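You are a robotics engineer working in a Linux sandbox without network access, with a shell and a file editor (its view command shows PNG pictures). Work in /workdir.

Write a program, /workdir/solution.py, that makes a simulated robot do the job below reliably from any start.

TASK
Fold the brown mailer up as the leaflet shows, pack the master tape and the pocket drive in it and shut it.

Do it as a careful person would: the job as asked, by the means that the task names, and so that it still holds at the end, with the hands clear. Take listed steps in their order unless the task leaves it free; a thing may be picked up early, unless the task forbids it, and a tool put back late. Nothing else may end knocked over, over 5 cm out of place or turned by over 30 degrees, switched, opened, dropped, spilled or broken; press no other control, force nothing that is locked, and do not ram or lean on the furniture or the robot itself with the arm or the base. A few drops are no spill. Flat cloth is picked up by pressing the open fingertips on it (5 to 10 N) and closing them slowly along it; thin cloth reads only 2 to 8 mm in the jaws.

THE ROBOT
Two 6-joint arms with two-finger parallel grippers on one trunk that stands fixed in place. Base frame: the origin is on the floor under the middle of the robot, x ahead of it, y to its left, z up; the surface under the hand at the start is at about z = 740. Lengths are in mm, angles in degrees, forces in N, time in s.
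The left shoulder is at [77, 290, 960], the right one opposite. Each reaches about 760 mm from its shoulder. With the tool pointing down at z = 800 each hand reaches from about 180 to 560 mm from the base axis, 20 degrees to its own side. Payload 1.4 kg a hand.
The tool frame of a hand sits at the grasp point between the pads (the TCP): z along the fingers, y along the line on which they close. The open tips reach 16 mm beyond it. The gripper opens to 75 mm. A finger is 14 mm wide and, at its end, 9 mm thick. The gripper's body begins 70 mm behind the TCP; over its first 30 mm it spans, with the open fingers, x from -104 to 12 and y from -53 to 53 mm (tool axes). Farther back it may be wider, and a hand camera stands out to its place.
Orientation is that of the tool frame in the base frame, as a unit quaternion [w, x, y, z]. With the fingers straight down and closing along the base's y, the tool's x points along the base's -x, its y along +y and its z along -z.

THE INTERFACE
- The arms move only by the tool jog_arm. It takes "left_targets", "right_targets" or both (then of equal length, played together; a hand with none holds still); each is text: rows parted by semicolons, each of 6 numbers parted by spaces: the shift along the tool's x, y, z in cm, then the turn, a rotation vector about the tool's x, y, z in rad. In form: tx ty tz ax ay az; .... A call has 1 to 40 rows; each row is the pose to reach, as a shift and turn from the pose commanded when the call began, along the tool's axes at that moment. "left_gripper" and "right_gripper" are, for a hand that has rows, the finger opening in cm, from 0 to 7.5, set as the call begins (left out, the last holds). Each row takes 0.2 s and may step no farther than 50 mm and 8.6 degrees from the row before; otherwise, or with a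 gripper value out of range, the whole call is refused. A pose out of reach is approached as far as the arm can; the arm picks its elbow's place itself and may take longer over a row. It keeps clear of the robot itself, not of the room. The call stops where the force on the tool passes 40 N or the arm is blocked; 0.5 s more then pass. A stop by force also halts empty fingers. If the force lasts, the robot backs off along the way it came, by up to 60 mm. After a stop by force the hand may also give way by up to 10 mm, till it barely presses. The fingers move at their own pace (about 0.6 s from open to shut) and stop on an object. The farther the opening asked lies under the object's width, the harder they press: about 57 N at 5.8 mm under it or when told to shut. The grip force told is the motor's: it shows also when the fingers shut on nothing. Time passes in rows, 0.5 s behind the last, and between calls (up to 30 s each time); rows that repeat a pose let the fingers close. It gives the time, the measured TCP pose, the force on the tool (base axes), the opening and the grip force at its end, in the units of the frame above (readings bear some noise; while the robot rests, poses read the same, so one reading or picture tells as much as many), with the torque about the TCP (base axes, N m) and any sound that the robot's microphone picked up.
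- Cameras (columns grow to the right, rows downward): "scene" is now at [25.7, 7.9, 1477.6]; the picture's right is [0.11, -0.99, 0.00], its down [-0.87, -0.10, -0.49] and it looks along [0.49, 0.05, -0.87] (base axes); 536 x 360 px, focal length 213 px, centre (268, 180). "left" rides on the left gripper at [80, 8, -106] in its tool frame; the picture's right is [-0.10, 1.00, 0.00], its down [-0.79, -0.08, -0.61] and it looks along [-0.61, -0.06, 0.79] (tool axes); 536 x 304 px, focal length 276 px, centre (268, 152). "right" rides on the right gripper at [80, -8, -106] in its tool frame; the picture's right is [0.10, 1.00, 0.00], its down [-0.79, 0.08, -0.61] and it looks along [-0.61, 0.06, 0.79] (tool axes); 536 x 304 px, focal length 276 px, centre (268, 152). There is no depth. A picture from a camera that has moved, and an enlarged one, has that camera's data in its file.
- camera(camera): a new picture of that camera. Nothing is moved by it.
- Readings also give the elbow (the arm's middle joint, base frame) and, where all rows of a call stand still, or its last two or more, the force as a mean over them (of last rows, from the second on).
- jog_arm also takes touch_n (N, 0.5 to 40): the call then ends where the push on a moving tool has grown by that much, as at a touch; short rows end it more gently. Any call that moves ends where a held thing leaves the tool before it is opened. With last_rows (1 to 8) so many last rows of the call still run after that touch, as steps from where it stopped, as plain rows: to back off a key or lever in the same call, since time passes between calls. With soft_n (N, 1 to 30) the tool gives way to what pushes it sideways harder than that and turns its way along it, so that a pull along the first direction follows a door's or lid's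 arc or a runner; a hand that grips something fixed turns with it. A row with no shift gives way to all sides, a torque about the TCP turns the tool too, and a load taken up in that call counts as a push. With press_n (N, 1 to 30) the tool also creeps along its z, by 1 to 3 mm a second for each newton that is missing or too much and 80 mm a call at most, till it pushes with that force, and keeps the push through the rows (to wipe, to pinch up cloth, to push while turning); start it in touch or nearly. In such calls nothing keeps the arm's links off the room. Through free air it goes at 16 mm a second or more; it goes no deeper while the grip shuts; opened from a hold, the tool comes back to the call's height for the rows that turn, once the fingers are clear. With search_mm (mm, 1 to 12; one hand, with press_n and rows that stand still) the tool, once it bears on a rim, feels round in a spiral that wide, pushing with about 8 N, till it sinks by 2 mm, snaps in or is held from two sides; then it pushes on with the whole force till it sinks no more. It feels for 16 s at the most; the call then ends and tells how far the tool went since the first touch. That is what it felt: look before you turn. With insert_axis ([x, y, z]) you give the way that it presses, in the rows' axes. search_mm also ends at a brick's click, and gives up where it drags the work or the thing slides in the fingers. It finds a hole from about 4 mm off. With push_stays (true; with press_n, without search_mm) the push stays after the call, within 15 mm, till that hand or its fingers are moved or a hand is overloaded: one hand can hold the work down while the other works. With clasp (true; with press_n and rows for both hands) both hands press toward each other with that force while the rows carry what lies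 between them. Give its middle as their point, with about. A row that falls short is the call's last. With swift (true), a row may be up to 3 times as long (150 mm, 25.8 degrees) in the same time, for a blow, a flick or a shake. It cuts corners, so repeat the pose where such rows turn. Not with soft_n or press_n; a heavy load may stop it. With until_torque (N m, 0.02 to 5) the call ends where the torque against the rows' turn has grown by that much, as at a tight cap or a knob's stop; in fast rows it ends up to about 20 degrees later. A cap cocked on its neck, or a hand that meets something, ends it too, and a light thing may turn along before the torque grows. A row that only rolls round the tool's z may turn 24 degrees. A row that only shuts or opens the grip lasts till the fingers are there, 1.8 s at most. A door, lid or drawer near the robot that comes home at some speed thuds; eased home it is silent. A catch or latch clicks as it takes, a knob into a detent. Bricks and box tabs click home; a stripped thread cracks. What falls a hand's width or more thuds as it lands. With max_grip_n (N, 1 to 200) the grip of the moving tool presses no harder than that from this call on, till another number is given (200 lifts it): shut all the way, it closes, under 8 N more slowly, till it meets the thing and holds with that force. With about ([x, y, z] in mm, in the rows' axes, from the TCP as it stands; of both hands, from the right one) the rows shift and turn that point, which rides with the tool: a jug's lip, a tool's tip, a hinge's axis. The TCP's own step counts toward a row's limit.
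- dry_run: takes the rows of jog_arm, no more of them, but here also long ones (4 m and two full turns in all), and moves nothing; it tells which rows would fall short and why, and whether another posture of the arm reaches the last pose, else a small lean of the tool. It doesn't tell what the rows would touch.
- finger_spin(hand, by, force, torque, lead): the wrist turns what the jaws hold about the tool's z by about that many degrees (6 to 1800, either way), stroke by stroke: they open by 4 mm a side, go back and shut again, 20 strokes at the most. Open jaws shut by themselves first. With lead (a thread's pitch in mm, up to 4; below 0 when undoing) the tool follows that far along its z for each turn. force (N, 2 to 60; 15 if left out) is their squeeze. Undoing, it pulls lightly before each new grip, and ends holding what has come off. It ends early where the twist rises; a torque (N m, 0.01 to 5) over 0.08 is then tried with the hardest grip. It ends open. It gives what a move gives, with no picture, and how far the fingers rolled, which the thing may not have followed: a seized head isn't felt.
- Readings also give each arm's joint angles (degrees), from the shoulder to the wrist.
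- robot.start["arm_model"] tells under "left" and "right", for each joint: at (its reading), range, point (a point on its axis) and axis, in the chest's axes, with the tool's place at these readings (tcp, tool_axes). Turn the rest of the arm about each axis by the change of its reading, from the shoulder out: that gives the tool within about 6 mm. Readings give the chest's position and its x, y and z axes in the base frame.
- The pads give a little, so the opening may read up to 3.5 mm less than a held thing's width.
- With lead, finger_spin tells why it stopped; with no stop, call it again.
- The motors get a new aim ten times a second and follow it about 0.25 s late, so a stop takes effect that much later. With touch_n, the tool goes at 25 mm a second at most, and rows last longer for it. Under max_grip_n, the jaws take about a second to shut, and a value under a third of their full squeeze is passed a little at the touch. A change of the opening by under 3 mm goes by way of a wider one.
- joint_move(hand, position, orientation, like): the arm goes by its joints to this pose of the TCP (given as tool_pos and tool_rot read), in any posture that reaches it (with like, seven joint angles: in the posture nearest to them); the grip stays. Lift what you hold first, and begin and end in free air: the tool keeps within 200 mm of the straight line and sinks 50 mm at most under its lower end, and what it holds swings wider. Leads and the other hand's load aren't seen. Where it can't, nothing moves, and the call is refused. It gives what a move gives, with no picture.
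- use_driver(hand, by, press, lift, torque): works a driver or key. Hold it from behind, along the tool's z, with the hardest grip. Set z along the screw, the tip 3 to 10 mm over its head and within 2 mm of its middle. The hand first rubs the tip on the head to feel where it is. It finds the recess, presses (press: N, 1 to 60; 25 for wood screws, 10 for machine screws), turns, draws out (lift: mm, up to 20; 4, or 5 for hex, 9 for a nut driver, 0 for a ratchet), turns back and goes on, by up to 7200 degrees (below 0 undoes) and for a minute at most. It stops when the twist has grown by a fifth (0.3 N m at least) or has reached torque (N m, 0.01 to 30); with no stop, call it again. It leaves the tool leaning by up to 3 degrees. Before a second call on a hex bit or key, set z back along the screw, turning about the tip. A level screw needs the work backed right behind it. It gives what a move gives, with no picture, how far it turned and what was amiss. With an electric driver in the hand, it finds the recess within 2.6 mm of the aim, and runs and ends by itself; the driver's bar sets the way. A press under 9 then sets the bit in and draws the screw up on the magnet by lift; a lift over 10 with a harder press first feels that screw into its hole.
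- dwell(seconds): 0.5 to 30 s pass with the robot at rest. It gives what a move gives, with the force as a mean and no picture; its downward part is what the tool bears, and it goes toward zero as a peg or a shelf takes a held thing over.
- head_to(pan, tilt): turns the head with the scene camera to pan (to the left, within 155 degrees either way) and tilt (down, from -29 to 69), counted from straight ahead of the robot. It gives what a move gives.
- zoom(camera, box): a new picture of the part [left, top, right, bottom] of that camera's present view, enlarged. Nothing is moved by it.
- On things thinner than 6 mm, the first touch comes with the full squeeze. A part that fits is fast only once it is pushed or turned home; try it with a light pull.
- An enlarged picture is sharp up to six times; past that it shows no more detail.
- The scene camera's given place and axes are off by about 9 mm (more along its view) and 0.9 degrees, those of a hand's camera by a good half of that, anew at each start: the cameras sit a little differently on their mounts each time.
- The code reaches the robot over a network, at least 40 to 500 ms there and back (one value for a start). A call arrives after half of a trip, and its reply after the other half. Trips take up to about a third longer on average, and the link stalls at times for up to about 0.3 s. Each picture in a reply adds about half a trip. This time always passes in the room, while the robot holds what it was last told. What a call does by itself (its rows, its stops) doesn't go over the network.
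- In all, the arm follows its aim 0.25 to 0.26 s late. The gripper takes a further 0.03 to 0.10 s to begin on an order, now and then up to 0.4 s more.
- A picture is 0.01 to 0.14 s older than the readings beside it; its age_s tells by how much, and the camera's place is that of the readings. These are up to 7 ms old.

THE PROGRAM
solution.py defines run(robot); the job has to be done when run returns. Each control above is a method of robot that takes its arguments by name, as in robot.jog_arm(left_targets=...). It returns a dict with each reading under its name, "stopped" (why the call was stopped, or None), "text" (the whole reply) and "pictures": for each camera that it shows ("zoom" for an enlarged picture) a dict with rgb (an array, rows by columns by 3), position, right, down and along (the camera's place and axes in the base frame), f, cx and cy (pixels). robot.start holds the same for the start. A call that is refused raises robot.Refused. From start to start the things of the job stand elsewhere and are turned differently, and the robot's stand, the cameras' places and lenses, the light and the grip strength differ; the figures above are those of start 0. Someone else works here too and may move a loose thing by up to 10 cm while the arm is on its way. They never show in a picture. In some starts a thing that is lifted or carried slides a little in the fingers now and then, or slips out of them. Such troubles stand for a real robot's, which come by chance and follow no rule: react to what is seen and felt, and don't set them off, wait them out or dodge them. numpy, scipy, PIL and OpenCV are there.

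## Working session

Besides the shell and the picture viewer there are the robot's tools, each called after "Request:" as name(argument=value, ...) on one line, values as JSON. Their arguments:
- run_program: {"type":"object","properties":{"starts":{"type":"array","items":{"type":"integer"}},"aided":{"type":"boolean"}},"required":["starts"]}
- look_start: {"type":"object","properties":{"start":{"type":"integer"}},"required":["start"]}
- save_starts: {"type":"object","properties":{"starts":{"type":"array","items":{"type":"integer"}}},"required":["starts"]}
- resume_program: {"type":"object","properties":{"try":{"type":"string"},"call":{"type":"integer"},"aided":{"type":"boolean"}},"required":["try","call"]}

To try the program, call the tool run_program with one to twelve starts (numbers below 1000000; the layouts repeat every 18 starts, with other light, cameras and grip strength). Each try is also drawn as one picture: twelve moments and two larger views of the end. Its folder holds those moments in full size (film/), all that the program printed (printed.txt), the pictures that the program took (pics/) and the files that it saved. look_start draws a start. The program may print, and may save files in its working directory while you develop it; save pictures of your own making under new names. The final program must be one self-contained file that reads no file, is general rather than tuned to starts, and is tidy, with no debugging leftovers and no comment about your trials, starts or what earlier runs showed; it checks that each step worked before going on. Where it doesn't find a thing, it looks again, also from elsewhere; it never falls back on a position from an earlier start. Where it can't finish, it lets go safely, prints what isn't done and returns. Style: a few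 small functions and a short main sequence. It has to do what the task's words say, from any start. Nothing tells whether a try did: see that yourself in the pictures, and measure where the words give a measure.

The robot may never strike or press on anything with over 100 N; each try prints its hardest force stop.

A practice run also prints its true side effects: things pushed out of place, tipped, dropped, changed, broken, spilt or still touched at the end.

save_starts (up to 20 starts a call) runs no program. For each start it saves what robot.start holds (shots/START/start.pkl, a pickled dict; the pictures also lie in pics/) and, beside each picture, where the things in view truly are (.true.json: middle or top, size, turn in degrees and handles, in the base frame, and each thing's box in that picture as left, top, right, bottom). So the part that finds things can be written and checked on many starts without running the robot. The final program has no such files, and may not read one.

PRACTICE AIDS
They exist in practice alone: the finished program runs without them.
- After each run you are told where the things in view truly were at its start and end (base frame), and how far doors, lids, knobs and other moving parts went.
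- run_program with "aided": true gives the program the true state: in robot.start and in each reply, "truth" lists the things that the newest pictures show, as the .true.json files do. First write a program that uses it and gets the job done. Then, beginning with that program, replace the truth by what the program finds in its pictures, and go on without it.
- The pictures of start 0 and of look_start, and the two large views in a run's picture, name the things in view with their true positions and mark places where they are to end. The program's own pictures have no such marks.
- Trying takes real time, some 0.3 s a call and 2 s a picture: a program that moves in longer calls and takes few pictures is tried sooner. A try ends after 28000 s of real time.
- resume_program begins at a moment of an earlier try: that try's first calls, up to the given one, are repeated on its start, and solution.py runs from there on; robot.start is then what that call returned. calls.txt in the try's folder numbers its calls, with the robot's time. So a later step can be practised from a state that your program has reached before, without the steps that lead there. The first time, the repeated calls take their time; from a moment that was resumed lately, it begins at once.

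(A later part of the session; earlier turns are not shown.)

```bash
cd /workdir; sed -n '/^MARK wings/,$p' runs/054_start38/log.txt | cut -c1-260 | head -24; echo; sed -n '/^MARK wings/,$p' runs/054_start37/log.txt | cut -c1-260 | head -14; for d in runs/053_start*; do echo == $d; grep -E '^(push [0-9]+|straddle|FAILED)' $d/log.txt | tail -3 | cut -c1-140; done
```

```text
MARK wings 366
push 1    #368 t=900 box [386  26 742] -91/1 bw=83 l=-3 tf=64 R [ 20.7  53.9 165.5] F [-1.9 -1.4 -5.7] op 54.2
push 2    #369 t=902 box [388  26 752] -91/12 bw=82 l=-4 tf=64 R [ 19.8  83.9 158.9] F [-2.8 -4.8 -8.5] op 54.3
straddle  #370 t=904 box [344  43 758] -98/19 bw=82 l=-3 tf=42 R [ 24.5  52.3 120.6] F [-0.5 -1.2 -1.7] op 31.5
look      #371 fit 0.52 box [361.1  43.7 740.6] -97.5 err [17.1  0.7] 0.5 tilt 19 fw=83(85) bw=89(82) l=19(-3) tf=76(42) rfe=99(89) rbe=85(89) rlw=96(102) row=91(90) rwt=91(80.9) riw=88(98) lfe=97(89?) lbe=86(89?) llw=106(100) low=86(90?) lwt=94(79.0) liw=86(1
look      #372 fit 0.54 box [360.9  43.6 740.6] -97.1 err [16.9  0.6] 0.9 tilt 19 fw=82(85) bw=91(82) tf=116(42) rfe=97(89) rbe=85(89) rlw=97(102) row=90(90) rwt=91(80.9) riw=88(98) lfe=97(89?) lbe=86(89?) llw=104(100) low=89(90?) lwt=94(79.0) liw=86(100?)
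FAILED the mailer is not to be made out #372 t=904 box [344  43 759] -98/19  R [ 24.5  52.3 120.6] F [-0.5 -1.2 -1.7] op 31.5 L [-242.1  -77.3  189.6] F [-0.3  0.1  0.3] op 52.2
look      #378 fit 0.53 box [384.   40.6 740.6] -96.4 err [46.  -3.4] 1.6 tilt 0 fw=82(85) bw=91(82?) l=25(1) tf=70(59) rfe=98(89?) rbe=86(89?) rlw=93(100) row=93(90?) rwt=90(80.9) riw=87(98?) lfe=100(89) lbe=86(89) llw=107(100) low=90(90) lwt=93(79.0) liw=85(
look      #379 fit 0.75 box [339.   44.6 740.6] -97.1 err [1.  0.6] 0.9 tilt 0 fw=82(85) bw=90(82?) l=36(1) tf=66(59) rfe=100(89?) rbe=87(89?) rlw=90(100) row=93(90?) rwt=90(80.9) riw=87(98?) lfe=98(89) lbe=86(89) llw=107(100) low=89(90) lwt=94(79.0) liw=86(10
push 1    #382 t=947 box [325  -5 743] -87/2 bw=82 l=4 tf=116 R [ 25.5 -20.6 134.4] F [-1.   4.4 -3.8] op 54.3
push 2    #383 t=949 box [333  -2 760] -85/21 bw=82 l=28 tf=116 R [ 18.   -5.6 129.9] F [-6.2  6.2 -9.3] op 54.0
straddle  #384 t=951 box [332  -2 759] -85/20 bw=82 l=27 tf=116 R [ 17.    2.4 131.1] F [-4.8  5.2 -8. ] op 35.5
look      #388 fit 0.18 box [343.4  19.7 740.6] -85.5 err [11.4 20.7] -0.5 tilt 16 fw=82(85) bw=88(82) l=57(17) tf=52(116) rfe=100(89?) rbe=87(89?) rlw=90(100) row=92(90?) rwt=90(80.9) riw=87(98?) lfe=99(89) lbe=86(89) llw=107(100) low=89(90) lwt=94(79.0) liw=
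look      #389 fit 0.73 box [345.3   4.5 740.6] -85.0 err [13.3  5.5] 0.0 tilt 16 fw=83(85) bw=90(82) l=62(17) tf=60(116) rfe=99(89?) rbe=87(89?) rlw=89(100) row=89(90?) rwt=90(80.9) riw=87(98?) lfe=98(89) lbe=86(89) llw=107(100) low=90(90) lwt=94(79.0) liw=86
FAILED the tuck flap slipped from the fingers #389 t=960 box [332  -1 756] -85/16  R [-25.6  -0.2 138.6] F [-1.2  0.4 -1.9] op 32.6 L [-266.1  -11.8  190.5] F [-0.3 -0.2 -0.1] op 0.0 LIMIT {'left': (8, [5, 34, 63, 88, 40, -89])}
look      #395 fit 0.84 box [342.4 -14.  740.6] -85.6 err [1.4 4. ] 0.4 tilt 0 fw=82(85?) bw=89(82?) l=24(10?) tf=62(73) rfe=98(89) rbe=87(89) rlw=89(100) row=89(90) rwt=91(80.9) riw=89(98) lfe=100(89) lbe=88(89?) llw=104(100) low=90(90) lwt=95(79.0) liw=87(10
push 1    #397 t=984 box [341 -18 741] -86/0 bw=82 l=14 tf=74 R [ 19.6  19.  154.7] F [-0.2 -0.2 -3.3] op 54.6
push 2    #398 t=986 box [343 -18 756] -86/16 bw=82 l=14 tf=74 R [ 18.5  64.4 151.8] F [-1.9 -2.6 -5.9] op 54.7
straddle  #399 t=989 box [338 -16 756] -86/16 bw=82 l=16 tf=55 R [ 17.1  67.4 154.3] F [-1.3 -2.8 -6.1] op 32.0
look      #400 fit 0.61 box [351.7 -11.9 740.6] -86.0 err [13.7  4.1] 0.0 tilt 16 fw=82(85) bw=90(82) l=28(16) tf=55(55) rfe=96(89) rbe=87(89) rlw=92(100) row=88(90) rwt=91(80.9) riw=89(98) lfe=97(89?) lbe=87(89?) llw=104(100) low=89(90?) lwt=96(79.0) liw=88(1
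look      #401 fit 0.66 box [351.6 -11.  740.6] -86.0 err [13.6  5. ] 0.0 tilt 16 fw=82(85) bw=90(82) l=27(16) tf=48(55) rfe=96(89) rbe=87(89) rlw=89(100) row=86(90) rwt=91(80.9) riw=89(98) lfe=98(89?) lbe=89(89?) llw=104(100) low=90(90?) lwt=96(79.0) liw=88(1
FAILED the tuck flap slipped from the fingers #401 t=989 box [338 -16 756] -86/16  R [ 19.   58.2 154.3] F [-1.3 -2.8 -6.1] op 32.0 L [-282.7  -22.1  189.5] F [-0.2  0.   0.4] op 0.0
look      #407 fit 0.85 box [336.8 -13.2 740.6] -85.1 err [1.8 3.8] 0.9 tilt 0 fw=82(85?) bw=91(82?) l=36(9?) tf=50(59) rfe=97(89) rbe=87(89) rlw=88(100) row=89(90) rwt=91(80.9) riw=89(98) lfe=99(89) lbe=92(89) llw=103(100) low=90(90) lwt=95(79.0) liw=87(100?)
push 1    #410 t=1021 box [312 -27 741] -71/0 bw=83 l=11 tf=76 R [ 22.4   4.6 153.1] F [-1.2  1.1 -3.6] op 53.9

MARK wings 363
push 1    #365 t=950 box [382  25 742] -92/1 bw=84 l=-3 tf=63 R [ 18.2  50.  167.2] F [-1.6 -1.2 -6. ] op 54.0
push 2    #366 t=951 box [373  28 756] -92/16 bw=84 l=-4 tf=63 R [ 15.   81.6 156.5] F [-1.7 -4.3 -7.9] op 54.0
straddle  #367 t=953 box [352  38 755] -97/16 bw=83 l=-4 tf=65 R [ 25.1  44.4 115.6] F [ 0.2 -0.6 -0.7] op 47.1
look      #368 fit 0.59 box [365.2  36.6 740.8] -97.6 err [13.2 -1.4] -0.6 tilt 16 fw=84(86) bw=90(83) l=6(-4) tf=108(65) rfe=97(89) rbe=84(89) rlw=94(89) row=88(90) rwt=89(80.8) riw=90(98) lfe=96(89?) lbe=84(89?) llw=99(98) low=86(90?) lwt=93(80.2) liw=88(99?
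look      #369 fit 0.66 box [365.3  37.3 740.8] -97.7 err [13.3 -0.7] -0.7 tilt 16 fw=84(86) bw=92(83) tf=52(65) rfe=95(89) rbe=84(89) rlw=94(89) row=87(90) rwt=89(80.8) riw=90(98) lfe=97(89?) lbe=84(89?) llw=99(98) low=87(90?) lwt=93(80.2) liw=88(99?)
FAILED the tuck flap slipped from the fingers #369 t=953 box [352  38 756] -97/16  R [ 30.5  66.2 115.6] F [ 0.3 -0.6 -0.7] op 47.1 L [-224.4  -86.5  188.2] F [-0.2 -0.   1.2] op 51.6
STOPPED stopped in row 9 (right hand): the held thing left the tool; the commanded pose is now the measured one
look      #378 fit 0.00 box [383.6  22.7 740.8] -103.7 err [ 74.6 232.7] 41.3 tilt 0 fw=84(86) bw=92(82) l=60(-1) tf=52(59) rfe=95(89) rbe=84(89) rlw=94(83) row=87(90) rwt=89(80.8?) riw=90(98?) lfe=97(89?) lbe=84(89) llw=99(98) low=87(90?) lwt=93(80.4) liw=88(
look      #379 fit 0.25 box [417.1 -84.8 740.8] -137.6 err [108.1 125.2] 7.4 tilt 0 fw=84(86?) bw=92(82) l=56(-1) tf=52(59) rfe=97(89) rbe=82(89) rlw=94(83) row=87(90) rwt=89(80.8) riw=90(98) lfe=97(89?) lbe=84(89) llw=99(98) low=87(90?) lwt=93(80.4) liw=88(99
look      #383 fit 0.00 box [353.4  38.9 740.8] -97.7 err [ 44.4 248.9] 47.3 tilt 0 fw=84(86?) bw=92(82) l=52(-1) tf=52(59) rfe=95(89?) rbe=84(89) rlw=94(83) row=87(90) rwt=89(80.8) riw=90(98?) lfe=97(89?) lbe=84(89) llw=99(98) low=87(90) lwt=93(80.4) liw=88(9
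look      #384 fit 0.26 box [416.7 -85.8 740.8] -137.0 err [107.7 124.2] 8.0 tilt 0 fw=84(86?) bw=92(82) l=56(-1) tf=52(59) rfe=96(89?) rbe=83(89) rlw=94(83) row=87(90) rwt=89(80.8) riw=90(98) lfe=97(89?) lbe=84(89) llw=99(98) low=87(90?) lwt=93(80.4) liw=88(9
look      #388 fit 0.00 box [342.6  48.4 740.8] -106.6 err [ 33.6 258.4] 38.4 tilt 0 fw=84(86?) bw=92(82) l=56(-1) tf=52(59) rfe=95(89?) rbe=84(89) rlw=94(83) row=87(90) rwt=89(80.8) riw=90(98?) lfe=97(89?) lbe=84(89) llw=99(98) low=87(90) lwt=93(80.4) liw=88(
look      #389 fit 0.27 box [417.  -85.8 740.8] -137.0 err [108.  124.2] 8.0 tilt 0 fw=84(86?) bw=92(82) l=56(-1) tf=52(59) rfe=97(89?) rbe=83(89) rlw=94(83) row=87(90) rwt=89(80.8) riw=90(98) lfe=97(89?) lbe=84(89) llw=99(98) low=87(90?) lwt=93(80.4) liw=88(9
== runs/053_start120
push 93   #388 t=854 box [443   9 741] -79/0 bw=91 l=64 tf=63 R [ 20.8 -14.6 117.3] F [ 0.4  0.4 -0.7] op 54.1
push 108  #389 t=855 box [453  12 741] -75/0 bw=91 l=70 tf=63 R [ 23.8   7.4 116.4] F [-0.1  0.2 -0.9] op 54.1
straddle  #390 t=856 box [457  13 741] -74/0 bw=91 l=67 tf=63 R [ 23.4   6.7 115.3] F [-0.   0.4 -0.7] op 36.2
== runs/053_start18
push 81   #355 t=824 box [402  17 741] -91/0 bw=84 l=5 tf=98 R [ 21.8  67.5 153.5] F [-0.4  0.2 -3.2] op 54.4
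push 108  #356 t=825 box [402  17 741] -91/0 bw=84 l=4 tf=116 R [ 21.4  60.1 137.8] F [-1.   0.8 -3.9] op 54.4
straddle  #357 t=826 box [407  18 742] -89/0 bw=83 l=5 tf=116 R [ 19.4  57.9 141.2] F [-0.6  1.2 -4.6] op 36.5
== runs/053_start19
straddle  #375 t=908 box [390  31 744] -93/3 bw=82 l=5 tf=116 R [ 20.8  60.8 143.1] F [-1.4  1.1 -5.1] op 36.7
FAILED a move fell short #397 t=963 box [393  19 741] -102/0  R [103.4 -91.5 102.3] F [-10.8  10.8  -0.1] op 54.0 L [-230.4 -130.3  189.8] F
FAILED a move fell short #404 t=980 box [393  19 741] -102/0  R [103.1 -91.8 102. ] F [-10.8  10.5   0.1] op 54.0 L [-230.9 -130.8  190.1] F
== runs/053_start21
push 91   #541 t=1104 box [404  14 741] -96/0 bw=91 l=92 tf=88 R [ 20.3 -26.4  90.6] F [-0.6  0.6 -0.6] op 54.1
push 108  #542 t=1105 box [405  14 741] -96/0 bw=91 l=92 tf=88 R [21.9 -4.1 93.9] F [-1.   1.  -1.2] op 54.1
straddle  #543 t=1106 box [405  14 741] -96/0 bw=91 l=92 tf=88 R [21.3 -3.7 94.2] F [-0.4  0.3 -0.1] op 36.0
== runs/053_start22
push 82   #338 t=853 box [384  28 741] -88/0 bw=83 l=6 tf=86 R [ 23.2  71.2 156.3] F [-1.3  0.2 -4. ] op 53.8
push 108  #339 t=854 box [384  28 741] -88/0 bw=83 l=7 tf=110 R [ 20.   65.6 144.4] F [-1.5  0.8 -5.2] op 54.3
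straddle  #340 t=856 box [384  28 741] -88/0 bw=83 l=4 tf=116 R [ 18.8  62.7 145.8] F [-1.1  1.1 -5.6] op 36.5
== runs/053_start24
push 84   #352 t=750 box [387  25 741] -88/0 bw=83 l=7 tf=90 R [ 20.6  73.8 157. ] F [-0.6 -0.5 -4. ] op 54.0
push 108  #353 t=751 box [387  25 741] -88/0 bw=83 l=8 tf=116 R [ 19.5  67.4 143.3] F [-0.8  0.2 -4.9] op 54.2
straddle  #354 t=752 box [387  25 741] -88/0 bw=82 l=5 tf=116 R [ 18.5  63.4 147.8] F [-0.3 -0.1 -5.5] op 36.4
== runs/053_start26
push 93   #496 t=1058 box [406  15 741] -95/0 bw=91 l=70 tf=60 R [ 19.3 -15.8 117.2] F [-1.2  1.4 -2. ] op 53.7
push 108  #497 t=1059 box [423  15 741] -90/0 bw=91 l=72 tf=60 R [ 21.6   4.3 112. ] F [-0.6  0.9 -1.2] op 53.7
straddle  #498 t=1061 box [428  14 741] -89/0 bw=91 l=70 tf=60 R [ 21.8   3.9 111.7] F [-0.9  1.3 -1.3] op 35.8
== runs/053_start28
push 83   #345 t=878 box [404  14 741] -88/0 bw=83 l=4 tf=108 R [ 21.7  67.9 150.7] F [-0.   0.3 -3. ] op 53.4
push 108  #346 t=880 box [404  14 741] -88/0 bw=83 l=6 tf=116 R [ 20.3  63.3 141.4] F [-1.2  0.8 -4.6] op 53.5
straddle  #347 t=881 box [404  15 742] -88/0 bw=83 l=5 tf=116 R [ 19.8  59.2 145.5] F [-1.4  1.8 -5.7] op 36.0
== runs/053_start32
push 84   #373 t=840 box [381  25 741] -91/0 bw=83 l=5 tf=97 R [ 21.4  70.2 154.4] F [-0.7  0.1 -3.5] op 53.8
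push 108  #374 t=841 box [381  25 741] -91/0 bw=83 l=5 tf=116 R [ 19.3  61.9 139.7] F [-0.7  0.9 -3.9] op 53.9
straddle  #375 t=842 box [381  25 742] -91/1 bw=83 l=4 tf=116 R [ 19.8  59.7 144.1] F [-1.8  1.6 -5. ] op 36.1
== runs/053_start33
FAILED the right wall is caught #386 t=837 box [449  64 742] -88/0  R [113.5  -7.   92.1] F [ 0.6 -0.9  1.6] op 62.0 L [-62.9  67.2  87.6] F
FAILED the right wall is caught #403 t=874 box [448  62 742] -87/0  R [129.4 -11.8  98.7] F [ 0.4 -0.7  1.7] op 62.0 L [-56.6  65.9  91.1] F
FAILED the right wall is caught #420 t=912 box [450  59 742] -86/0  R [126.8 -10.2 101.9] F [-0.1 -0.3  0.6] op 61.9 L [-57.3  66.6  91.2] F
== runs/053_start34
FAILED a move was stopped #43 t=97 box [254 -25 742] -53/0  R [220.4 -93.3  18.6] F [-0.  0. -0.] op 0.1 L [-46.8 191.9   5. ] F [-0. -0.  0
FAILED the fingers missed the lid #197 t=444 box [349 -59 784] -79/55  R [290.4 -75.1 189.9] F [ 0.2 -0.   0.3] op 44.5 L [-58.7  94.3  79.8
== runs/053_start35
push 83   #342 t=734 box [392  22 741] -89/0 bw=84 l=3 tf=102 R [ 22.6  67.6 154.2] F [-1.   0.3 -3.6] op 53.7
push 108  #343 t=735 box [392  22 741] -89/0 bw=84 l=6 tf=116 R [ 21.5  60.4 141.5] F [-1.6  0.8 -4.5] op 53.9
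straddle  #344 t=736 box [396  23 741] -88/0 bw=84 l=5 tf=116 R [ 19.7  58.5 145.6] F [-1.4  1.2 -5.4] op 36.4
```

```bash
cd /workdir; for d in runs/054_start* runs/053_start*; do echo -n "$d "; sed -n '1,/^push/p' $d/log.txt | grep '^look' | tail -1 | grep -oE 'fit [0-9.]+|err \[[^]]*\]| (bw|l|tf|llw|rlw)=[-0-9]+\([-0-9?]+\)' | tr '\n' ' '; echo; done
```

```text
runs/054_start138 fit 0.91 err [-0.7 -1.6]  bw=83(83?)  tf=67(52?)  rlw=99(98)  llw=99(99) 
runs/054_start37 fit 0.82 err [1.5 0.9]  bw=91(84?)  tf=75(60)  rlw=95(97)  llw=101(98) 
runs/054_start38 fit 0.79 err [0.7 1. ]  bw=91(83?)  tf=68(59)  rlw=96(102)  llw=107(100) 
runs/054_start39 fit 0.93 err [-1.9  6.1]  bw=82(82?)  tf=55(57)  rlw=97(98)  llw=98(98) 
runs/054_start41 fit 0.86 err [-1.4 -0.9]  bw=82(83?)  tf=68(55)  rlw=97(98)  llw=100(100) 
runs/054_start43 fit 0.93 err [0.6 4.6]  bw=83(84?)  tf=55(58?)  rlw=98(100)  llw=98(99) 
runs/054_start44 fit 0.87 err [ 3.6 -1.5]  bw=84(82?)  tf=65(41?)  rlw=98(98)  llw=103(100) 
runs/054_start45 fit 0.89 err [-3.9 -0.2]  bw=83(84?)  tf=65(56)  rlw=100(100)  llw=100(101) 
runs/054_start47 fit 0.81 err [ 2.7 -5.2]  bw=85(83?)  tf=67(57)  rlw=87(97)  llw=98(99) 
runs/054_start49 fit 0.90 err [ 1.6 -0.5]  bw=85(84?)  tf=61(53)  rlw=95(92)  llw=98(99) 
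runs/054_start51 fit 0.93 err [ 8.2 -6.4]  bw=83(82?)  llw=-5(-3) 
runs/054_start52 fit 0.92 err [ 5.3 -1.7]  bw=82(83?)  tf=56(59)  rlw=96(99)  llw=99(99) 
runs/053_start120 fit 0.94 err [ 0.6 -3.2]  bw=83(83?)  tf=48(52?)  rlw=98(97)  llw=98(98) 
runs/053_start18 fit 0.91 err [-7.3  6.6]  bw=84(84?)  tf=64(58)  rlw=96(100)  llw=102(99) 
runs/053_start19 fit 0.88 err [-4.1 -2.3]  bw=83(82?)  tf=69(61)  rlw=99(100)  llw=102(99) 
runs/053_start21 fit 0.84 err [-1.7 -0.6]  bw=83(84?)  tf=73(58)  rlw=95(97)  llw=100(101) 
runs/053_start22 fit 0.89 err [-7.4 -1.9]  bw=83(83?)  tf=65(56)  rlw=98(99)  llw=100(99) 
runs/053_start24 fit 0.89 err [ 9.5 -3.8]  bw=82(83?)  tf=69(57)  rlw=99(99)  llw=98(99) 
runs/053_start26 fit 0.88 err [ 7.1 -7.1]  bw=84(82?)  l=9(10?)  tf=57(50)  rlw=99(100)  llw=98(98) 
runs/053_start28 fit 0.91 err [-13.1   1.7]  bw=83(83?)  tf=67(59)  rlw=98(99)  llw=100(99) 
runs/053_start32 fit 0.84 err [-3.9  1. ]  bw=84(83?)  tf=68(57)  rlw=95(99)  llw=101(99) 
runs/053_start33 fit 0.90 err [ 8.1 -1.9]  bw=77(78?)  l=9(7)  llw=8(8) 
runs/053_start34 fit 0.38 err [55.2 12.6]  bw=94(65?)  llw=19(20?) 
runs/053_start35 fit 0.91 err [-0.9 -5. ]  bw=84(84?)  tf=67(58)  rlw=99(99)  llw=100(101) 
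```

```bash
cd /workdir; cat src/c_see.py; grep -n "def by_finger" -A8 src/p_fold.py
```

```text
class Picture:
    """A camera's picture and the camera's place as it is told."""

    def __init__(self, data):
        self.rgb = np.float32(data['rgb'])
        axes = np.array([data['right'], data['down'], data['along']], float).T
        self.camera = Frame(data['position'], Rotation.from_matrix(axes).as_matrix())
        self.f, self.centre = data['f'], vec(data['cx'], data['cy']) - .5
        self.free = np.ones(self.rgb.shape[:2], np.float32)  # 0 where the robot is in the way
        self.slopes = {}
        self.brown = np.log((self.rgb[..., 0] + 10) / (self.rgb[..., 2] + 10))  # low on the table, highest on upright card
        self.light = np.log(self.rgb.mean(axis=2) + 10)

    def project(self, points):
        """The pixels of points that are given in the camera's frame."""
        return self.centre + self.f * points[..., :2] / np.maximum(points[..., 2:], 10)

    def seen(self, frames):
        return [self.camera.inverse() @ frame for frame in frames]

    def block(self, hulls):
        """Marks what lies behind these parts of the robot as hidden."""
        for points in map(self.camera.inverse(), hulls):
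            if points[:, 2].min() > 15:
                cv2.fillConvexPoly(self.free, cv2.convexHull(np.int32(self.project(points))), 0)

    def on_plane(self, pixels, height):
        """Where the rays through these pixels meet a level plane."""
        rays = np.insert((pixels - self.centre) / self.f, 2, 1, axis=-1) @ self.camera.R.T
        return self.camera.p + rays * (height - self.camera.p[2]) / rays[..., 2:]

    def contrast(self, pixels, normals, blur):
        """How strongly the card's brown, or else its brightness, falls off at the pixels, along the normals."""
        if blur not in self.slopes:
            smooth = cv2.GaussianBlur(np.dstack([self.brown, .3 * self.light]), (0, 0), blur)
            self.slopes[blur] = [cv2.Sobel(smooth, -1, *order) * self.free[..., None] * blur / 3.2 for order in ((1, 0), (0, 1))]
        dx, dy = (sample(slope, pixels) for slope in self.slopes[blur])
        across, along = -dx * normals[..., :1] - dy * normals[..., 1:], dx * normals[..., 1:] - dy * normals[..., :1]
        return np.tanh(np.maximum(across - .7 * np.abs(along), 0).max(axis=-1) / .25)


def sample(image, pixels):
    flat = np.float32(pixels).reshape(len(pixels), -1, 2)
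    return cv2.remap(image, flat, None, cv2.INTER_LINEAR).reshape(pixels.shape[:-1] + image.shape[2:])


def nudge(values):
    """The frame for a shift in mm and a turn in degrees."""
    return Frame(values[:3], turn(np.radians(values[3:6])))


class Edges:
    """The points on the mailer's edges that a camera should see. The frames take the panels into the camera's frame."""

    def __init__(self, picture, frames):
        self.picture = picture
        eyes = np.array([frame.inverse().p for frame in frames])[EDGE_PANEL] - EDGE_POINT
        face, rim = 1.5 * np.sign(eyes[:, 2:]) * Z, CUT & ((eyes * EDGE_NORMAL).sum(axis=1) > 0)
        self.panel, self.point = EDGE_PANEL, EDGE_POINT + np.where(rim[:, None], -face, face)
        points = self.place(frames)
        pixels = picture.project(points)
        along, out = (picture.project(self.place(frames, step)) - pixels for step in (np.cross(EDGE_NORMAL, Z), EDGE_NORMAL))
        self.normal = along[:, ::-1] * (1, -1) / (np.linalg.norm(along, axis=1)[:, None] + 1e-9)
        self.normal *= np.sign((self.normal * out).sum(axis=1))[:, None]
        axes = np.array([picture.camera.R @ frame.R[:, 2] for frame in frames])
        own, other = axes[EDGE_PANEL], axes[EDGE_BEYOND]
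        outline = (other * (points @ picture.camera.R.T)).sum(axis=1) * face[:, 2] > 0
        crease = ((own * other).sum(axis=1) < .8) & (outline | (np.abs(own[:, 2]) < np.abs(other[:, 2]) - .3))
        self.keep((CUT | crease) & (points[:, 2] > 40) & (sample(picture.free, pixels) > .5) & ~hidden(points, np.zeros(3), frames)
                  & (np.linalg.norm(along, axis=1) * points[:, 2] > .35 * picture.f))

    def keep(self, chosen):
        self.panel, self.point, self.normal = self.panel[chosen], self.point[chosen], self.normal[chosen]

    def place(self, frames, step=0):
        R, p = np.array([f.R for f in frames]), np.array([f.p for f in frames])
        return np.einsum('nij,nj->ni', R[self.panel], self.point + step) + p[self.panel]

    def pixels(self, frames):
        return self.picture.project(self.place(frames))

    def score(self, frames, shifts, blur):
        """For each point and each shift of it in the picture, how well it lies on an edge."""
        return self.picture.contrast(self.pixels(frames)[:, None] + shifts, self.normal[:, None], blur)

    def match(self, frames, reach):
        """Looks for the edges in the picture, across their run."""
        steps = np.linspace(-reach, reach, 49)
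        score = self.score(frames, steps[:, None] * self.normal[:, None], max(.8, reach / 8))
        best = (score * (1 - .4 * (steps / reach) ** 2)).argmax(axis=1)
        self.found = self.pixels(frames) + steps[best, None] * self.normal
        self.weight = score[np.arange(len(best)), best] * (np.abs(steps[best]) < reach)

    def misses(self, frames):
        return ((self.pixels(frames) - self.found) * self.normal).sum(axis=1) * self.weight


def adjust(misses, values, spread, tolerance, trust=None):
    """Robust least squares, where each value is thought to lie within its spread of zero."""
    for _ in range(5):
        miss = misses(values)
        J = np.array([(misses(values + step) - miss) / .01 for step in np.eye(len(values)) * .01]).T
        weight = .3 / (1 + (miss / tolerance) ** 2) ** 2 / (trust or tolerance) ** 2
        values = values - np.linalg.solve(J.T * weight @ J + np.diag(spread ** -2.), J.T * weight @ miss + values / spread ** 2)
    return values


def fit(picture, frames_for, values, spread, reaches):
    """Changes the values till the model lies on the picture's edges. Gives them, and the edges."""
    for reach in reaches:
        edges = Edges(picture, frames_for(values))
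        if len(edges.panel) < 20:
            raise Failed('the mailer is out of sight')
        edges.match(frames_for(values), reach)
        values = adjust(lambda v: edges.misses(frames_for(v)), values, spread, reach / 3)
    return values, edges


def aim_camera(picture, frames, reach=44):
    """The turn of the camera, in degrees, that roughly lays the model on the picture."""
    shifts = np.mgrid[-reach:reach + 1:2, -reach:reach + 1:2].reshape(2, -1).T
    best = (-1, None)
    for roll in range(-6, 7, 2):
        rolled = [Frame(R=turn(Z, roll)) @ frame for frame in frames]
        score = Edges(picture, rolled).score(rolled, shifts, 3).sum(axis=0)
        u, v = np.degrees(shifts[score.argmax()] / picture.f) * .85
        best = max(best, (score.max(), (-v, u, roll)))
    return best[1]


def find_blank(picture, table):
    """The frame of the flat blank, from a search of the whole table."""
    grid = np.mgrid[50:800:4, -450:550:4].transpose(1, 2, 0)
    pixels = picture.project(picture.camera.inverse()(np.insert(grid, 2, table + 3, axis=2)))
    smooth = cv2.GaussianBlur(sample(picture.brown, pixels), (0, 0), 1.2)
    free = cv2.erode(sample(picture.free, pixels), np.ones((5, 5)))
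    slope = np.array([cv2.Sobel(smooth, -1, *order) * free for order in ((0, 1), (1, 0))])
    slope /= np.linalg.norm(slope, axis=0) + .2
    best = (-np.inf,)
    for yaw in range(0, 360, 3):
        kernel = np.zeros((2, 141, 141), np.float32)
        rows, columns, _ = np.int32(EDGE_POINT[CUT] @ turn(Z, yaw).T / 4 + 70.5).T
        for axis in (0, 1):
            np.add.at(kernel[axis], (rows, columns), -EDGE_NORMAL[CUT] @ turn(Z, yaw)[axis])
        score = sum(cv2.filter2D(slope[axis], -1, kernel[axis], borderType=cv2.BORDER_CONSTANT) for axis in (0, 1))
        best = max(best, (score.max(), *grid.reshape(-1, 2)[score.argmax()], yaw))
    return Frame((*best[1:3], table), turn(Z, best[3]))


def find_fingertips(pictures, guesses):
    """The pixels of the fingertips: the top of what is dark in all the pictures, near each guess."""
    bright = np.max([p.rgb.sum(axis=2) / np.median(p.rgb.sum(axis=2)) for p in pictures], axis=0)
    tips = []
    for u, v in np.int32(guesses) - 28:
        window = cv2.resize(bright[v:v + 56, u:u + 56], None, fx=4, fy=4)
        rows, columns = np.nonzero(window < np.percentile(window, (3, 70)).mean())
        tips.append((u + (columns[rows <= rows.min() + 6].mean() + .5) / 4 - .5, v + rows.min() / 4 - .5))
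    return np.array(tips)
124:def by_finger(side, point, R, opening, push=(0, 0, 0)):
125-    """The waypoint that puts the middle of one finger's tip on a point: the inner finger, or the front one if the hand is rolled."""
126-    return at(point + R @ (0, -side * (opening / 2 + 4), 4), R, push)
127-
128-
129-def side_parts(side):
130-    return [NAME[side] + part for part in (' outer wall', ' wall top', ' inner wall')]
131-
132-
```

```bash
cd /workdir; for s in 37 38 39 47 41; do echo == $s; sed -n '/^MARK packed/,/^push/p' runs/054_start$s/log.txt | grep -E '^(look|MARK|rest|held|clamp|carried)' | while read -r l; do echo "$l" | grep -oE '^[A-Za-z]+ +[a-z]*|#[0-9]+|fit [0-9.]+|err \[[^]]*\]| (bw|l|tf|llw|rlw)=[-0-9]+(\([-0-9?]+\)|\??)' | tr '\n' ' '; echo; done; done
```

```text
== 37
MARK packed 
clamp      #308  bw=85  l=6  tf=-0  llw=-0 
clamp      #309  bw=90  l=2  tf=-0  llw=-0 
look       #310 fit 0.93 err [ 0.9 -0.6]  bw=90(90) 
rest       #316  bw=90  l=5  tf=74 
look       #322 fit 0.91 err [ 1.5 -1.2]  bw=90(90?)  tf=70(74) 
MARK tuck 
held       #327  bw=90  l=1  tf=74?  llw=0  rlw=0? 
look       #328 fit 0.83 err [ 0.9 -0.5]  bw=90(90)  tf=67(74?) 
rest       #336  bw=83  l=3?  tf=61?  llw=0?  rlw=97 
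look       #342 fit 0.75 err [1.2 0.3]  bw=92(83?)  tf=67(61)  rlw=96(97) 
held       #347  bw=83  l=1  tf=61?  llw=0?  rlw=97 
look       #348 fit 0.68 err [ 1.3 -0.1]  bw=92(83)  tf=69(61?)  rlw=96(97) 
look       #349 fit 0.77 err [ 1.2 -0.1]  bw=92(83)  tf=73(61?)  rlw=96(97) 
rest       #357  bw=84  l=3?  tf=59?  llw=98  rlw=97 
look       #363 fit 0.82 err [1.5 0.9]  bw=91(84?)  tf=75(60)  rlw=95(97)  llw=101(98) 
MARK wings 
== 38
MARK packed 
clamp      #309  bw=82  l=8  tf=1  llw=-1 
clamp      #310  bw=88  l=4  tf=1  llw=-0 
look       #311 fit 0.92 err [0.4 4.7]  bw=90(88)  llw=-7(-0) 
rest       #317  bw=88  l=5  tf=74 
look       #323 fit 0.92 err [0.8 4.5]  bw=89(88?)  tf=32(73)  llw=-6(0) 
MARK tuck 
held       #328  bw=88  l=1  tf=73?  llw=0  rlw=0? 
look       #329 fit 0.88 err [-0.3  5.3]  bw=89(88)  tf=68(73?) 
rest       #338  bw=83  l=3?  tf=42?  llw=0?  rlw=102 
look       #346 fit 0.80 err [0.5 2.7]  bw=90(83?)  tf=67(59)  rlw=94(102)  llw=-14(0) 
held       #351  bw=83  l=0?  tf=59?  llw=0?  rlw=102 
look       #352 fit 0.77 err [0.2 1.6]  bw=90(83)  tf=68(59?)  rlw=94(102)  llw=-14(0?) 
rest       #360  bw=83  l=3?  tf=59?  llw=100  rlw=102 
look       #366 fit 0.79 err [0.7 1. ]  bw=91(83?)  tf=68(59)  rlw=96(102)  llw=107(100) 
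MARK wings 
== 39
MARK packed 
carried    #361 
look       #367 fit 0.90 err [-2.5  6.4]  bw=82(82?) 
clamp      #372  bw=86  l=5  tf=-0  llw=-1 
clamp      #373  bw=91  l=-0  tf=-0  llw=-1 
look       #374 fit 0.90 err [-1.8  6.4]  bw=91(91) 
rest       #380  bw=91  l=2  tf=71 
look       #386 fit 0.90 err [-2.1  6.6]  bw=92(91?)  tf=71(71) 
MARK tuck 
carried    #392 
look       #398 fit 0.91 err [-2.4  7.1]  bw=91(91?)  tf=63(65) 
held       #403  bw=91  l=-1  tf=65?  llw=0  rlw=0? 
look       #404 fit 0.90 err [-3.1  6.7]  bw=91(91)  tf=63(65?) 
rest       #414  bw=85  l=0?  tf=46?  llw=0?  rlw=99 
look       #422 fit 0.75 err [-2.2  6.9]  bw=92(85?)  tf=63(57)  rlw=96(99) 
carried    #428 
look       #434 fit 0.88 err [-2.4  6.6]  bw=85(85?)  tf=57(57?)  rlw=98(98) 
held       #439  bw=85  l=0  tf=57?  llw=0?  rlw=98 
look       #440 fit 0.96 err [-2.   7.1]  bw=86(85)  tf=56(57?)  rlw=97(98) 
rest       #448  bw=82  l=4?  tf=57?  llw=98  rlw=98 
look       #454 fit 0.83 err [-1.6  6.2]  bw=88(82?)  tf=56(57?)  rlw=101(98)  llw=101(98) 
MARK wings 
carried    #460 
look       #466 fit 0.93 err [-1.9  6.1]  bw=82(82?)  tf=55(57)  rlw=97(98)  llw=98(98) 
== 47
MARK packed 
carried    #302 
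look       #308 fit 0.90 err [ 3.1 -5.6]  bw=84(82?)  llw=-5(-4) 
clamp      #313  bw=82  l=9  tf=1  llw=-0 
clamp      #314  bw=88  l=2  tf=1  llw=-0 
look       #315 fit 0.90 err [ 2.6 -5.8]  bw=91(88) 
rest       #321  bw=88  l=4  tf=71 
look       #327 fit 0.86 err [ 3.  -5.6]  bw=91(88?)  tf=30(71) 
MARK tuck 
held       #332  bw=88  l=1  tf=71?  llw=0  rlw=0? 
look       #333 fit 0.88 err [ 2.7 -4.8]  bw=90(88)  tf=65(71?) 
rest       #342  bw=84  l=2?  tf=57?  llw=0?  rlw=97 
look       #350 fit 0.75 err [ 3.2 -5. ]  bw=87(84?)  tf=67(57)  rlw=86(97) 
held       #355  bw=84  l=1  tf=57?  llw=0?  rlw=97 
look       #356 fit 0.81 err [ 3.  -6.3]  bw=86(84)  tf=66(57?)  rlw=86(97) 
rest       #365  bw=83  l=3?  tf=50?  llw=99  rlw=97 
look       #373 fit 0.81 err [ 2.7 -5.2]  bw=85(83?)  tf=67(57)  rlw=87(97)  llw=98(99) 
MARK wings 
== 41
MARK packed 
clamp      #305  bw=84  l=7  tf=-0  llw=-0 
clamp      #306  bw=89  l=2  tf=-0  llw=-0 
look       #307 fit 0.95 err [-1.7 -1.5]  bw=89(89) 
rest       #313  bw=89  l=4  tf=69 
look       #319 fit 0.93 err [-2.  -0.6]  bw=89(89?)  tf=66(69) 
MARK tuck 
held       #324  bw=89  l=1  tf=69?  llw=0  rlw=0? 
look       #325 fit 0.90 err [-2.  -0.8]  bw=89(89)  tf=66(69?) 
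rest       #333  bw=83  l=3?  tf=63?  llw=0?  rlw=98 
look       #339 fit 0.72 err [-2.2 -1. ]  bw=88(83?)  tf=68(63)  rlw=98(98) 
held       #344  bw=83  l=1?  tf=63?  llw=0?  rlw=98 
look       #345 fit 0.78 err [-1.9 -1.1]  bw=83(83)  tf=69(63?)  rlw=97(98) 
rest       #353  bw=83  l=2?  tf=52?  llw=100  rlw=98 
look       #359 fit 0.86 err [-1.4 -0.9]  bw=82(83?)  tf=68(55)  rlw=97(98)  llw=100(100) 
MARK wings 
```

```bash
cd /workdir; ls dev loc; grep -l "look.*pkl" dev/*.py; sed -n 70,120p src/x_dev.py; cat dev/model.py | head -30
```

```text
dev:
build.sh
e1.py
e10.py
e2.py
e3.py
e4.py
e5.py
e6.py
e7.py
e8.py
e9.py
ev.py
kin.py
log.sh
m1.py
m10.py
m11.py
m12.py
m13.py
m14.py
m15.py
m16.py
m17.py
m18.py
m2.py
m3.py
m4.py
m5.py
m6.py
m7.py
m8.py
m9.py
mk.sh
model.py
mot.py
names.py
pk.py
room.py
seg.sh
sheet.py
src047
src053
src054
src_v1
t1.py
t2.py
t3.py
t4.py
t5.py
t6.py
tb.py
top.py
true_poses.json
v.py
v1.py
v2.py
v3.py
v4.py
v5.py
v6.py
v7.py
v8.py
v9.py
vh.py

loc:
a1.py
a10.py
a11.py
a12.py
a2.py
a20.py
a21.py
a22.py
a23.py
a24.py
a25.py
a3.py
a4.py
a5.py
a6.py
a7.py
a8.py
a9.py
b1.py
back.pkl
back1.pkl
body.pkl
c1.py
c2.py
c3.py
c4.py
clear.py
ears.pkl
earsleft.pkl
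earsright.pkl
front.pkl
g1.py
g2.py
g3.py
g4.py
guard.py
h.py
held.pkl
mk_ears.py
one.pkl
packed.pkl
sim.py
square.pkl
t0.py
t1.py
t2.py
tmp.pkl
tray.pkl
tuck.pkl
two.pkl
wings.pkl
dev/e1.py
dev/v7.py
_hinit = Hands.__init__
def _dev_init(self, robot):
    robot.start.setdefault('arm_model', MODEL)
    robot.start.setdefault('chest position', [0, 0, 960]); robot.start.setdefault('chest axes', np.eye(3))
    global LOG
    if not SIM(robot): LOG = open('log.txt', 'w')
    _hinit(self, robot); self.last = robot.start
Hands.__init__ = _dev_init
def shot(job, point=(0, 0, 30), rad=150):
    if not SIM(job.robot): job.scene_picture(job.box(vec(*point) + CUBE * (rad, rad, 0)))
def hshot(job, side):
    if not SIM(job.robot): keep(job, job.hand_picture(side), 'hand')
def _pack(v): return ('F', v.p.tolist(), v.R.tolist()) if isinstance(v, Frame) else ('A', v.tolist()) if isinstance(v, np.ndarray) else ('D', {k: _pack(x) for k, x in v.items()}) if isinstance(v, dict) else ('V', float(v) if isinstance(v, np.floating) else v)
def _unpack(v): return Frame(*v[1:]) if v[0] == 'F' else np.array(v[1]) if v[0] == 'A' else {k: _unpack(x) for k, x in v[1].items()} if v[0] == 'D' else v[1]
def state(job):
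    return _pack(dict(calls=CALLS[0], job={k: v for k, v in vars(job).items() if k not in ('robot', 'hands', 'scene', 'views', 'gripping', 'table')},
                      scene=job.scene and dict(camera=job.scene.camera, f=job.scene.f, centre=job.scene.centre),
                      arms={s: {k: getattr(a, k) for k in ('sent', 'aim', 'push', 'offset', 'shift', 'mount')} for s, a in job.hands.arm.items()}))
def mark(job, name):
    if SIM(job.robot): pickle.dump((job.robot.save(), state(job)), open(f'/workdir/loc/{name}.pkl', 'wb')); return
    MARKS[name] = state(job); pickle.dump(MARKS, open('marks.pkl', 'wb')); print('MARK', name, CALLS[0])
def resumed(robot, st):
    job = Job(robot); st = _unpack(st); vars(job).update(st['job']); CALLS[0] = st['calls']
    for s, d in st['arms'].items(): vars(job.hands.arm[s]).update(d)
    if st['scene']: job.scene = Picture.__new__(Picture); vars(job.scene).update(st['scene'])
    return job
def saw(job, picture, name, score, item):
    t = TRUTH.get(name); s = 'saw       #%d %s %.2f %s %.0f' % (CALLS[0], name, score, item.p, item.yaw)
    if t: s += ' err %s %.0f tilt %s%s' % (item.p[:2] - t['centre'][:2], wrap(2 * (item.yaw - t['yaw'])) / 2, t['tilt'], '?' if 'old' in t else '')
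    print(s); keep(job, picture, 'item')
def keep(job, picture, tag):
    if not SIM(job.robot): pickle.dump((picture.rgb.astype(np.uint8), picture.free.astype(np.uint8), picture.camera.p, picture.camera.R, picture.f, picture.centre, job.box.p, job.box.R, job.angle, {k: dict(v) for k, v in TRUTH.items()}), open('%s%03d.pkl' % (tag, CALLS[0]), 'wb'))
def start_up(robot):
    if STATE: return resumed(robot, STATE)
    if SIM(robot): return resume(robot, os.environ['M']) if 'M' in os.environ else fresh(robot)
    job = Job(robot)
    survey(job)
    look(job); keep(job, job.scene, 'scene')
    pickle.dump(vars(job.table), open('table.pkl', 'wb'))
    return job
def run(robot):
    job = None
    try: job = start_up(robot); main(job); print('DONE')
    except (Failed, robot.Refused) as e:
        print('GAVE UP', type(e).__name__, e)
        if job: withdraw(job)
MODEL={'left': {'at': [-33.66, 4.52, 0.0, 99.4, 75.68, 90.59, -33.6], 'range': [[-148.0, 173.0], [-88.0, 118.0], [0.0, 0.0], [2.0, 175.0], [-88.0, 88.0], [2.0, 178.0], [-118.0, 118.0]], 'point': [[60.0, 300.0, -40.9], [76.7, 311.1, 0.0], [76.7, 311.1, 0.0], [94.0, 322.6, 263.2], [303.9, 462.4, 262.5], [337.2, 484.6, 188.8], [304.3, 463.2, 153.2]], 'axis': [[0.0, 0.0, -1.0], [-0.5543, 0.8323, 0.0], [0.0, 0.0, 0.0], [-0.5543, 0.8323, 0.0], [-0.5543, 0.8323, 0.0], [0.8323, 0.5543, 0.007], [-0.0001, -0.0125, 0.9999]], 'slides': [False, False, False, False, False, False, False], 'tcp': [260.4, 464.7, 22.2], 'tool_axes': [[-1.0, -0.0012, -0.0001], [-0.0012, 0.9999, 0.0125], [0.0001, 0.0125, -0.9999]]}, 'right': {'at': [30.56, 14.83, 0.0, 86.31, 78.97, 89.72, 30.44], 'range': [[-148.0, 173.0], [-88.0, 118.0], [0.0, 0.0], [2.0, 175.0], [-88.0, 88.0], [2.0, 178.0], [-118.0, 118.0]], 'point': [[60.0, -300.0, -40.9], [77.2, -289.8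, 0.0], [77.2, -289.8, 0.0], [135.4, -255.5, 255.2], [352.4, -127.4, 266.8], [386.3, -107.4, 192.7], [352.1, -127.3, 157.5]], 'axis': [[0.0, 0.0, 1.0], [-0.5084, 0.8611, 0.0], [0.0, 0.0, 0.0], [-0.5084, 0.8611, 0.0], [-0.5084, 0.8611, 0.0], [-0.8611, -0.5084, 0.0018], [-0.0041, 0.0033, -1.0]], 'slides': [False, False, False, False, False, False, False], 'tcp': [307.6, -127.0, 26.7], 'tool_axes': [[-1.0, -0.002, 0.0041], [-0.002, 1.0, 0.0033], [-0.0041, 0.0033, -1.0]]}}
SCENE0={'position': [21.2, -1.7, 1473.4], 'right': [-0.0244, -0.9997, 0.0], 'down': [-0.8998, 0.022, -0.4358], 'along': [0.4357, -0.0106, -0.9], 'f': 218.6, 'cx': 268.0, 'cy': 180.0, 'age_s': 0.122}
```

```bash
cd /workdir; cat dev/v7.py; cat dev/vh.py; head -20 loc/h.py
```

```text
exec(open('/workdir/dev/vh.py').read())
exec(os.environ.get('E',''))
rng=np.random.default_rng(0); E={}; ims=[]; B=[]; t0=time.time(); n=0
for run in sys.argv[1:]:
  for d in sorted(glob.glob(f'/workdir/runs/{run}*')):
    prev={}
    for f in sorted(glob.glob(d+'/look*.pkl'))[::int(os.environ.get('STEP',1))]:
        P,job,T=load(f)
        if 'lid' not in T and 'front wall' not in T or T['brown mailer']['tilt']>1: continue
        true={k:T[k]['now'] if k in T else 0 for k in job.angle}; box=job.box
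        unsure={k:(0,110) for k in true if abs(true[k]-prev.get(k,0))>10}; 
        job.angle={k:prev.get(k,0) if k in unsure else true[k]+rng.normal()*(4 if true[k]>8 else 0) for k in true}; prev=true
        job.box=shifted(box,rng.normal(size=3)*(6,6,2)); measure(job,P,unsure,24); n+=1
        B.append([*(job.box.p[:2]-box.p[:2]),wrap(job.box.yaw-box.yaw),job.fit]); bad=''
        for k in true:
            if k in T and 'old' not in T[k] and true[k]>5:
                E.setdefault(ini(k).replace('l','x',1) if k[:4]=='left' else ini(k).replace('r','x',1) if k[:5]=='right' else ini(k),[]).append(job.angle[k]-true[k])
                if abs(job.angle[k]-true[k])>5: bad+=' %s=%.0f(%.0f)'%(ini(k),job.angle[k],true[k])
        if bad or job.fit<.5: print(f[14:],'fit %.2f'%job.fit,bad); ims.append(overlay(P,job))
for k,v in E.items(): print(k,len(v),'median %.1f'%np.median(v),'rms %.1f'%np.sqrt(np.mean(np.square(v))),'max %.0f'%np.abs(v).max())
B=np.array(B); print('box mean',B.mean(0).round(2).tolist(),'sd',B.std(0).round(2).tolist(),'min fit %.2f'%B[:,3].min(),'%.1f s each'%((time.time()-t0)/n))
if ims: sheet(ims[:6],3)
import glob,pickle,sys,os,time
SRC=os.environ.get('SRC','/workdir/src')
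for f in ['a_core','b_model','c_see','m_job','x_dev']: exec(compile(open(f'{SRC}/{f}.py').read(),f,'exec'))
for f in sorted(glob.glob(SRC+'/[op]_*.py')): exec(compile(open(f).read(),f,'exec'))
def load(f):
    rgb,free,p,R,fo,c,bp,bR,ang,T=pickle.load(open(f,'rb'))
    P=Picture(dict(rgb=rgb,right=R[:,0],down=R[:,1],along=R[:,2],position=p,f=fo,cx=c[0]+.5,cy=c[1]+.5)); P.free=np.float32(free)
    job=Job.__new__(Job); job.box=Frame(bp,bR); job.angle=dict(ang); job.items={}
    return P,job,T
def overlay(P,job,k=1):
    frames=P.seen(job.panels()); im=cv2.resize(np.uint8(np.clip(P.rgb[...,::-1]*1.2,0,255)),None,fx=k,fy=k,interpolation=cv2.INTER_CUBIC); e=Edges(P,frames); e.match(frames,3)
    for (u,v),w in zip((e.pixels(frames)+.5)*k-.5,e.weight):
        if 0<=u<im.shape[1]-1 and 0<=v<im.shape[0]-1: im[int(round(v)),int(round(u))]=(0,255,0) if w>.25 else (255,0,255)
    return im
def sheet(ims,cols):
    ims=ims+[ims[0]*0]*(-len(ims)%cols); cv2.imwrite('/workdir/pics/s.png',np.vstack([np.hstack(ims[i:i+cols]) for i in range(0,len(ims),cols)]))
import sys,time,glob,pickle,os; sys.path.insert(0,'/workdir/loc')
import sim as SM
from sim import Sim
def _rd(s,stopped=None,_o=Sim.read):
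    r=_o(s,stopped); r['chest position']=[0,0,960]; r['chest axes']=[[1,0,0],[0,1,0],[0,0,1]]; return r
Sim.read=_rd
MODEL=SM.MODEL; STATE=None
SRC=os.environ.get('SRC','/workdir/src')
for f in ['a_core','b_model','c_see','d_table','m_job','x_dev','n_step']+[p[13:-3] for p in sorted(glob.glob('/workdir/src/[op]_*.py'))]: exec(compile(open(f'{SRC}/{f}.py').read(),f,'exec'))
FLEX=0.
def look(job,unsure=None):
    job.hands.note(job.robot.dwell(.3)); m=TRUTH['brown mailer']; job.box=Frame([*m['centre'][:2],740],turn(Z,m['yaw'])); job.angle={n:TRUTH[n]['now'] for n in job.angle}; job.fit=1; looked(job)
Job.hand_picture=lambda job,side: None
def resume(s,name):
    st,A=pickle.load(open(f'/workdir/loc/{name}.pkl','rb')); s.restore(st); return resumed(s,A)
def fresh(s):
    job=Job(s); look(job); return job
class FakeTable(Table):
    def __init__(self, front=float(os.environ.get('FRONT', 200))):
        self.points = vec(450, 0, 740) + np.insert(np.mgrid[-700:701:CELL, -700:701:CELL], 2, 0, axis=0).T
```

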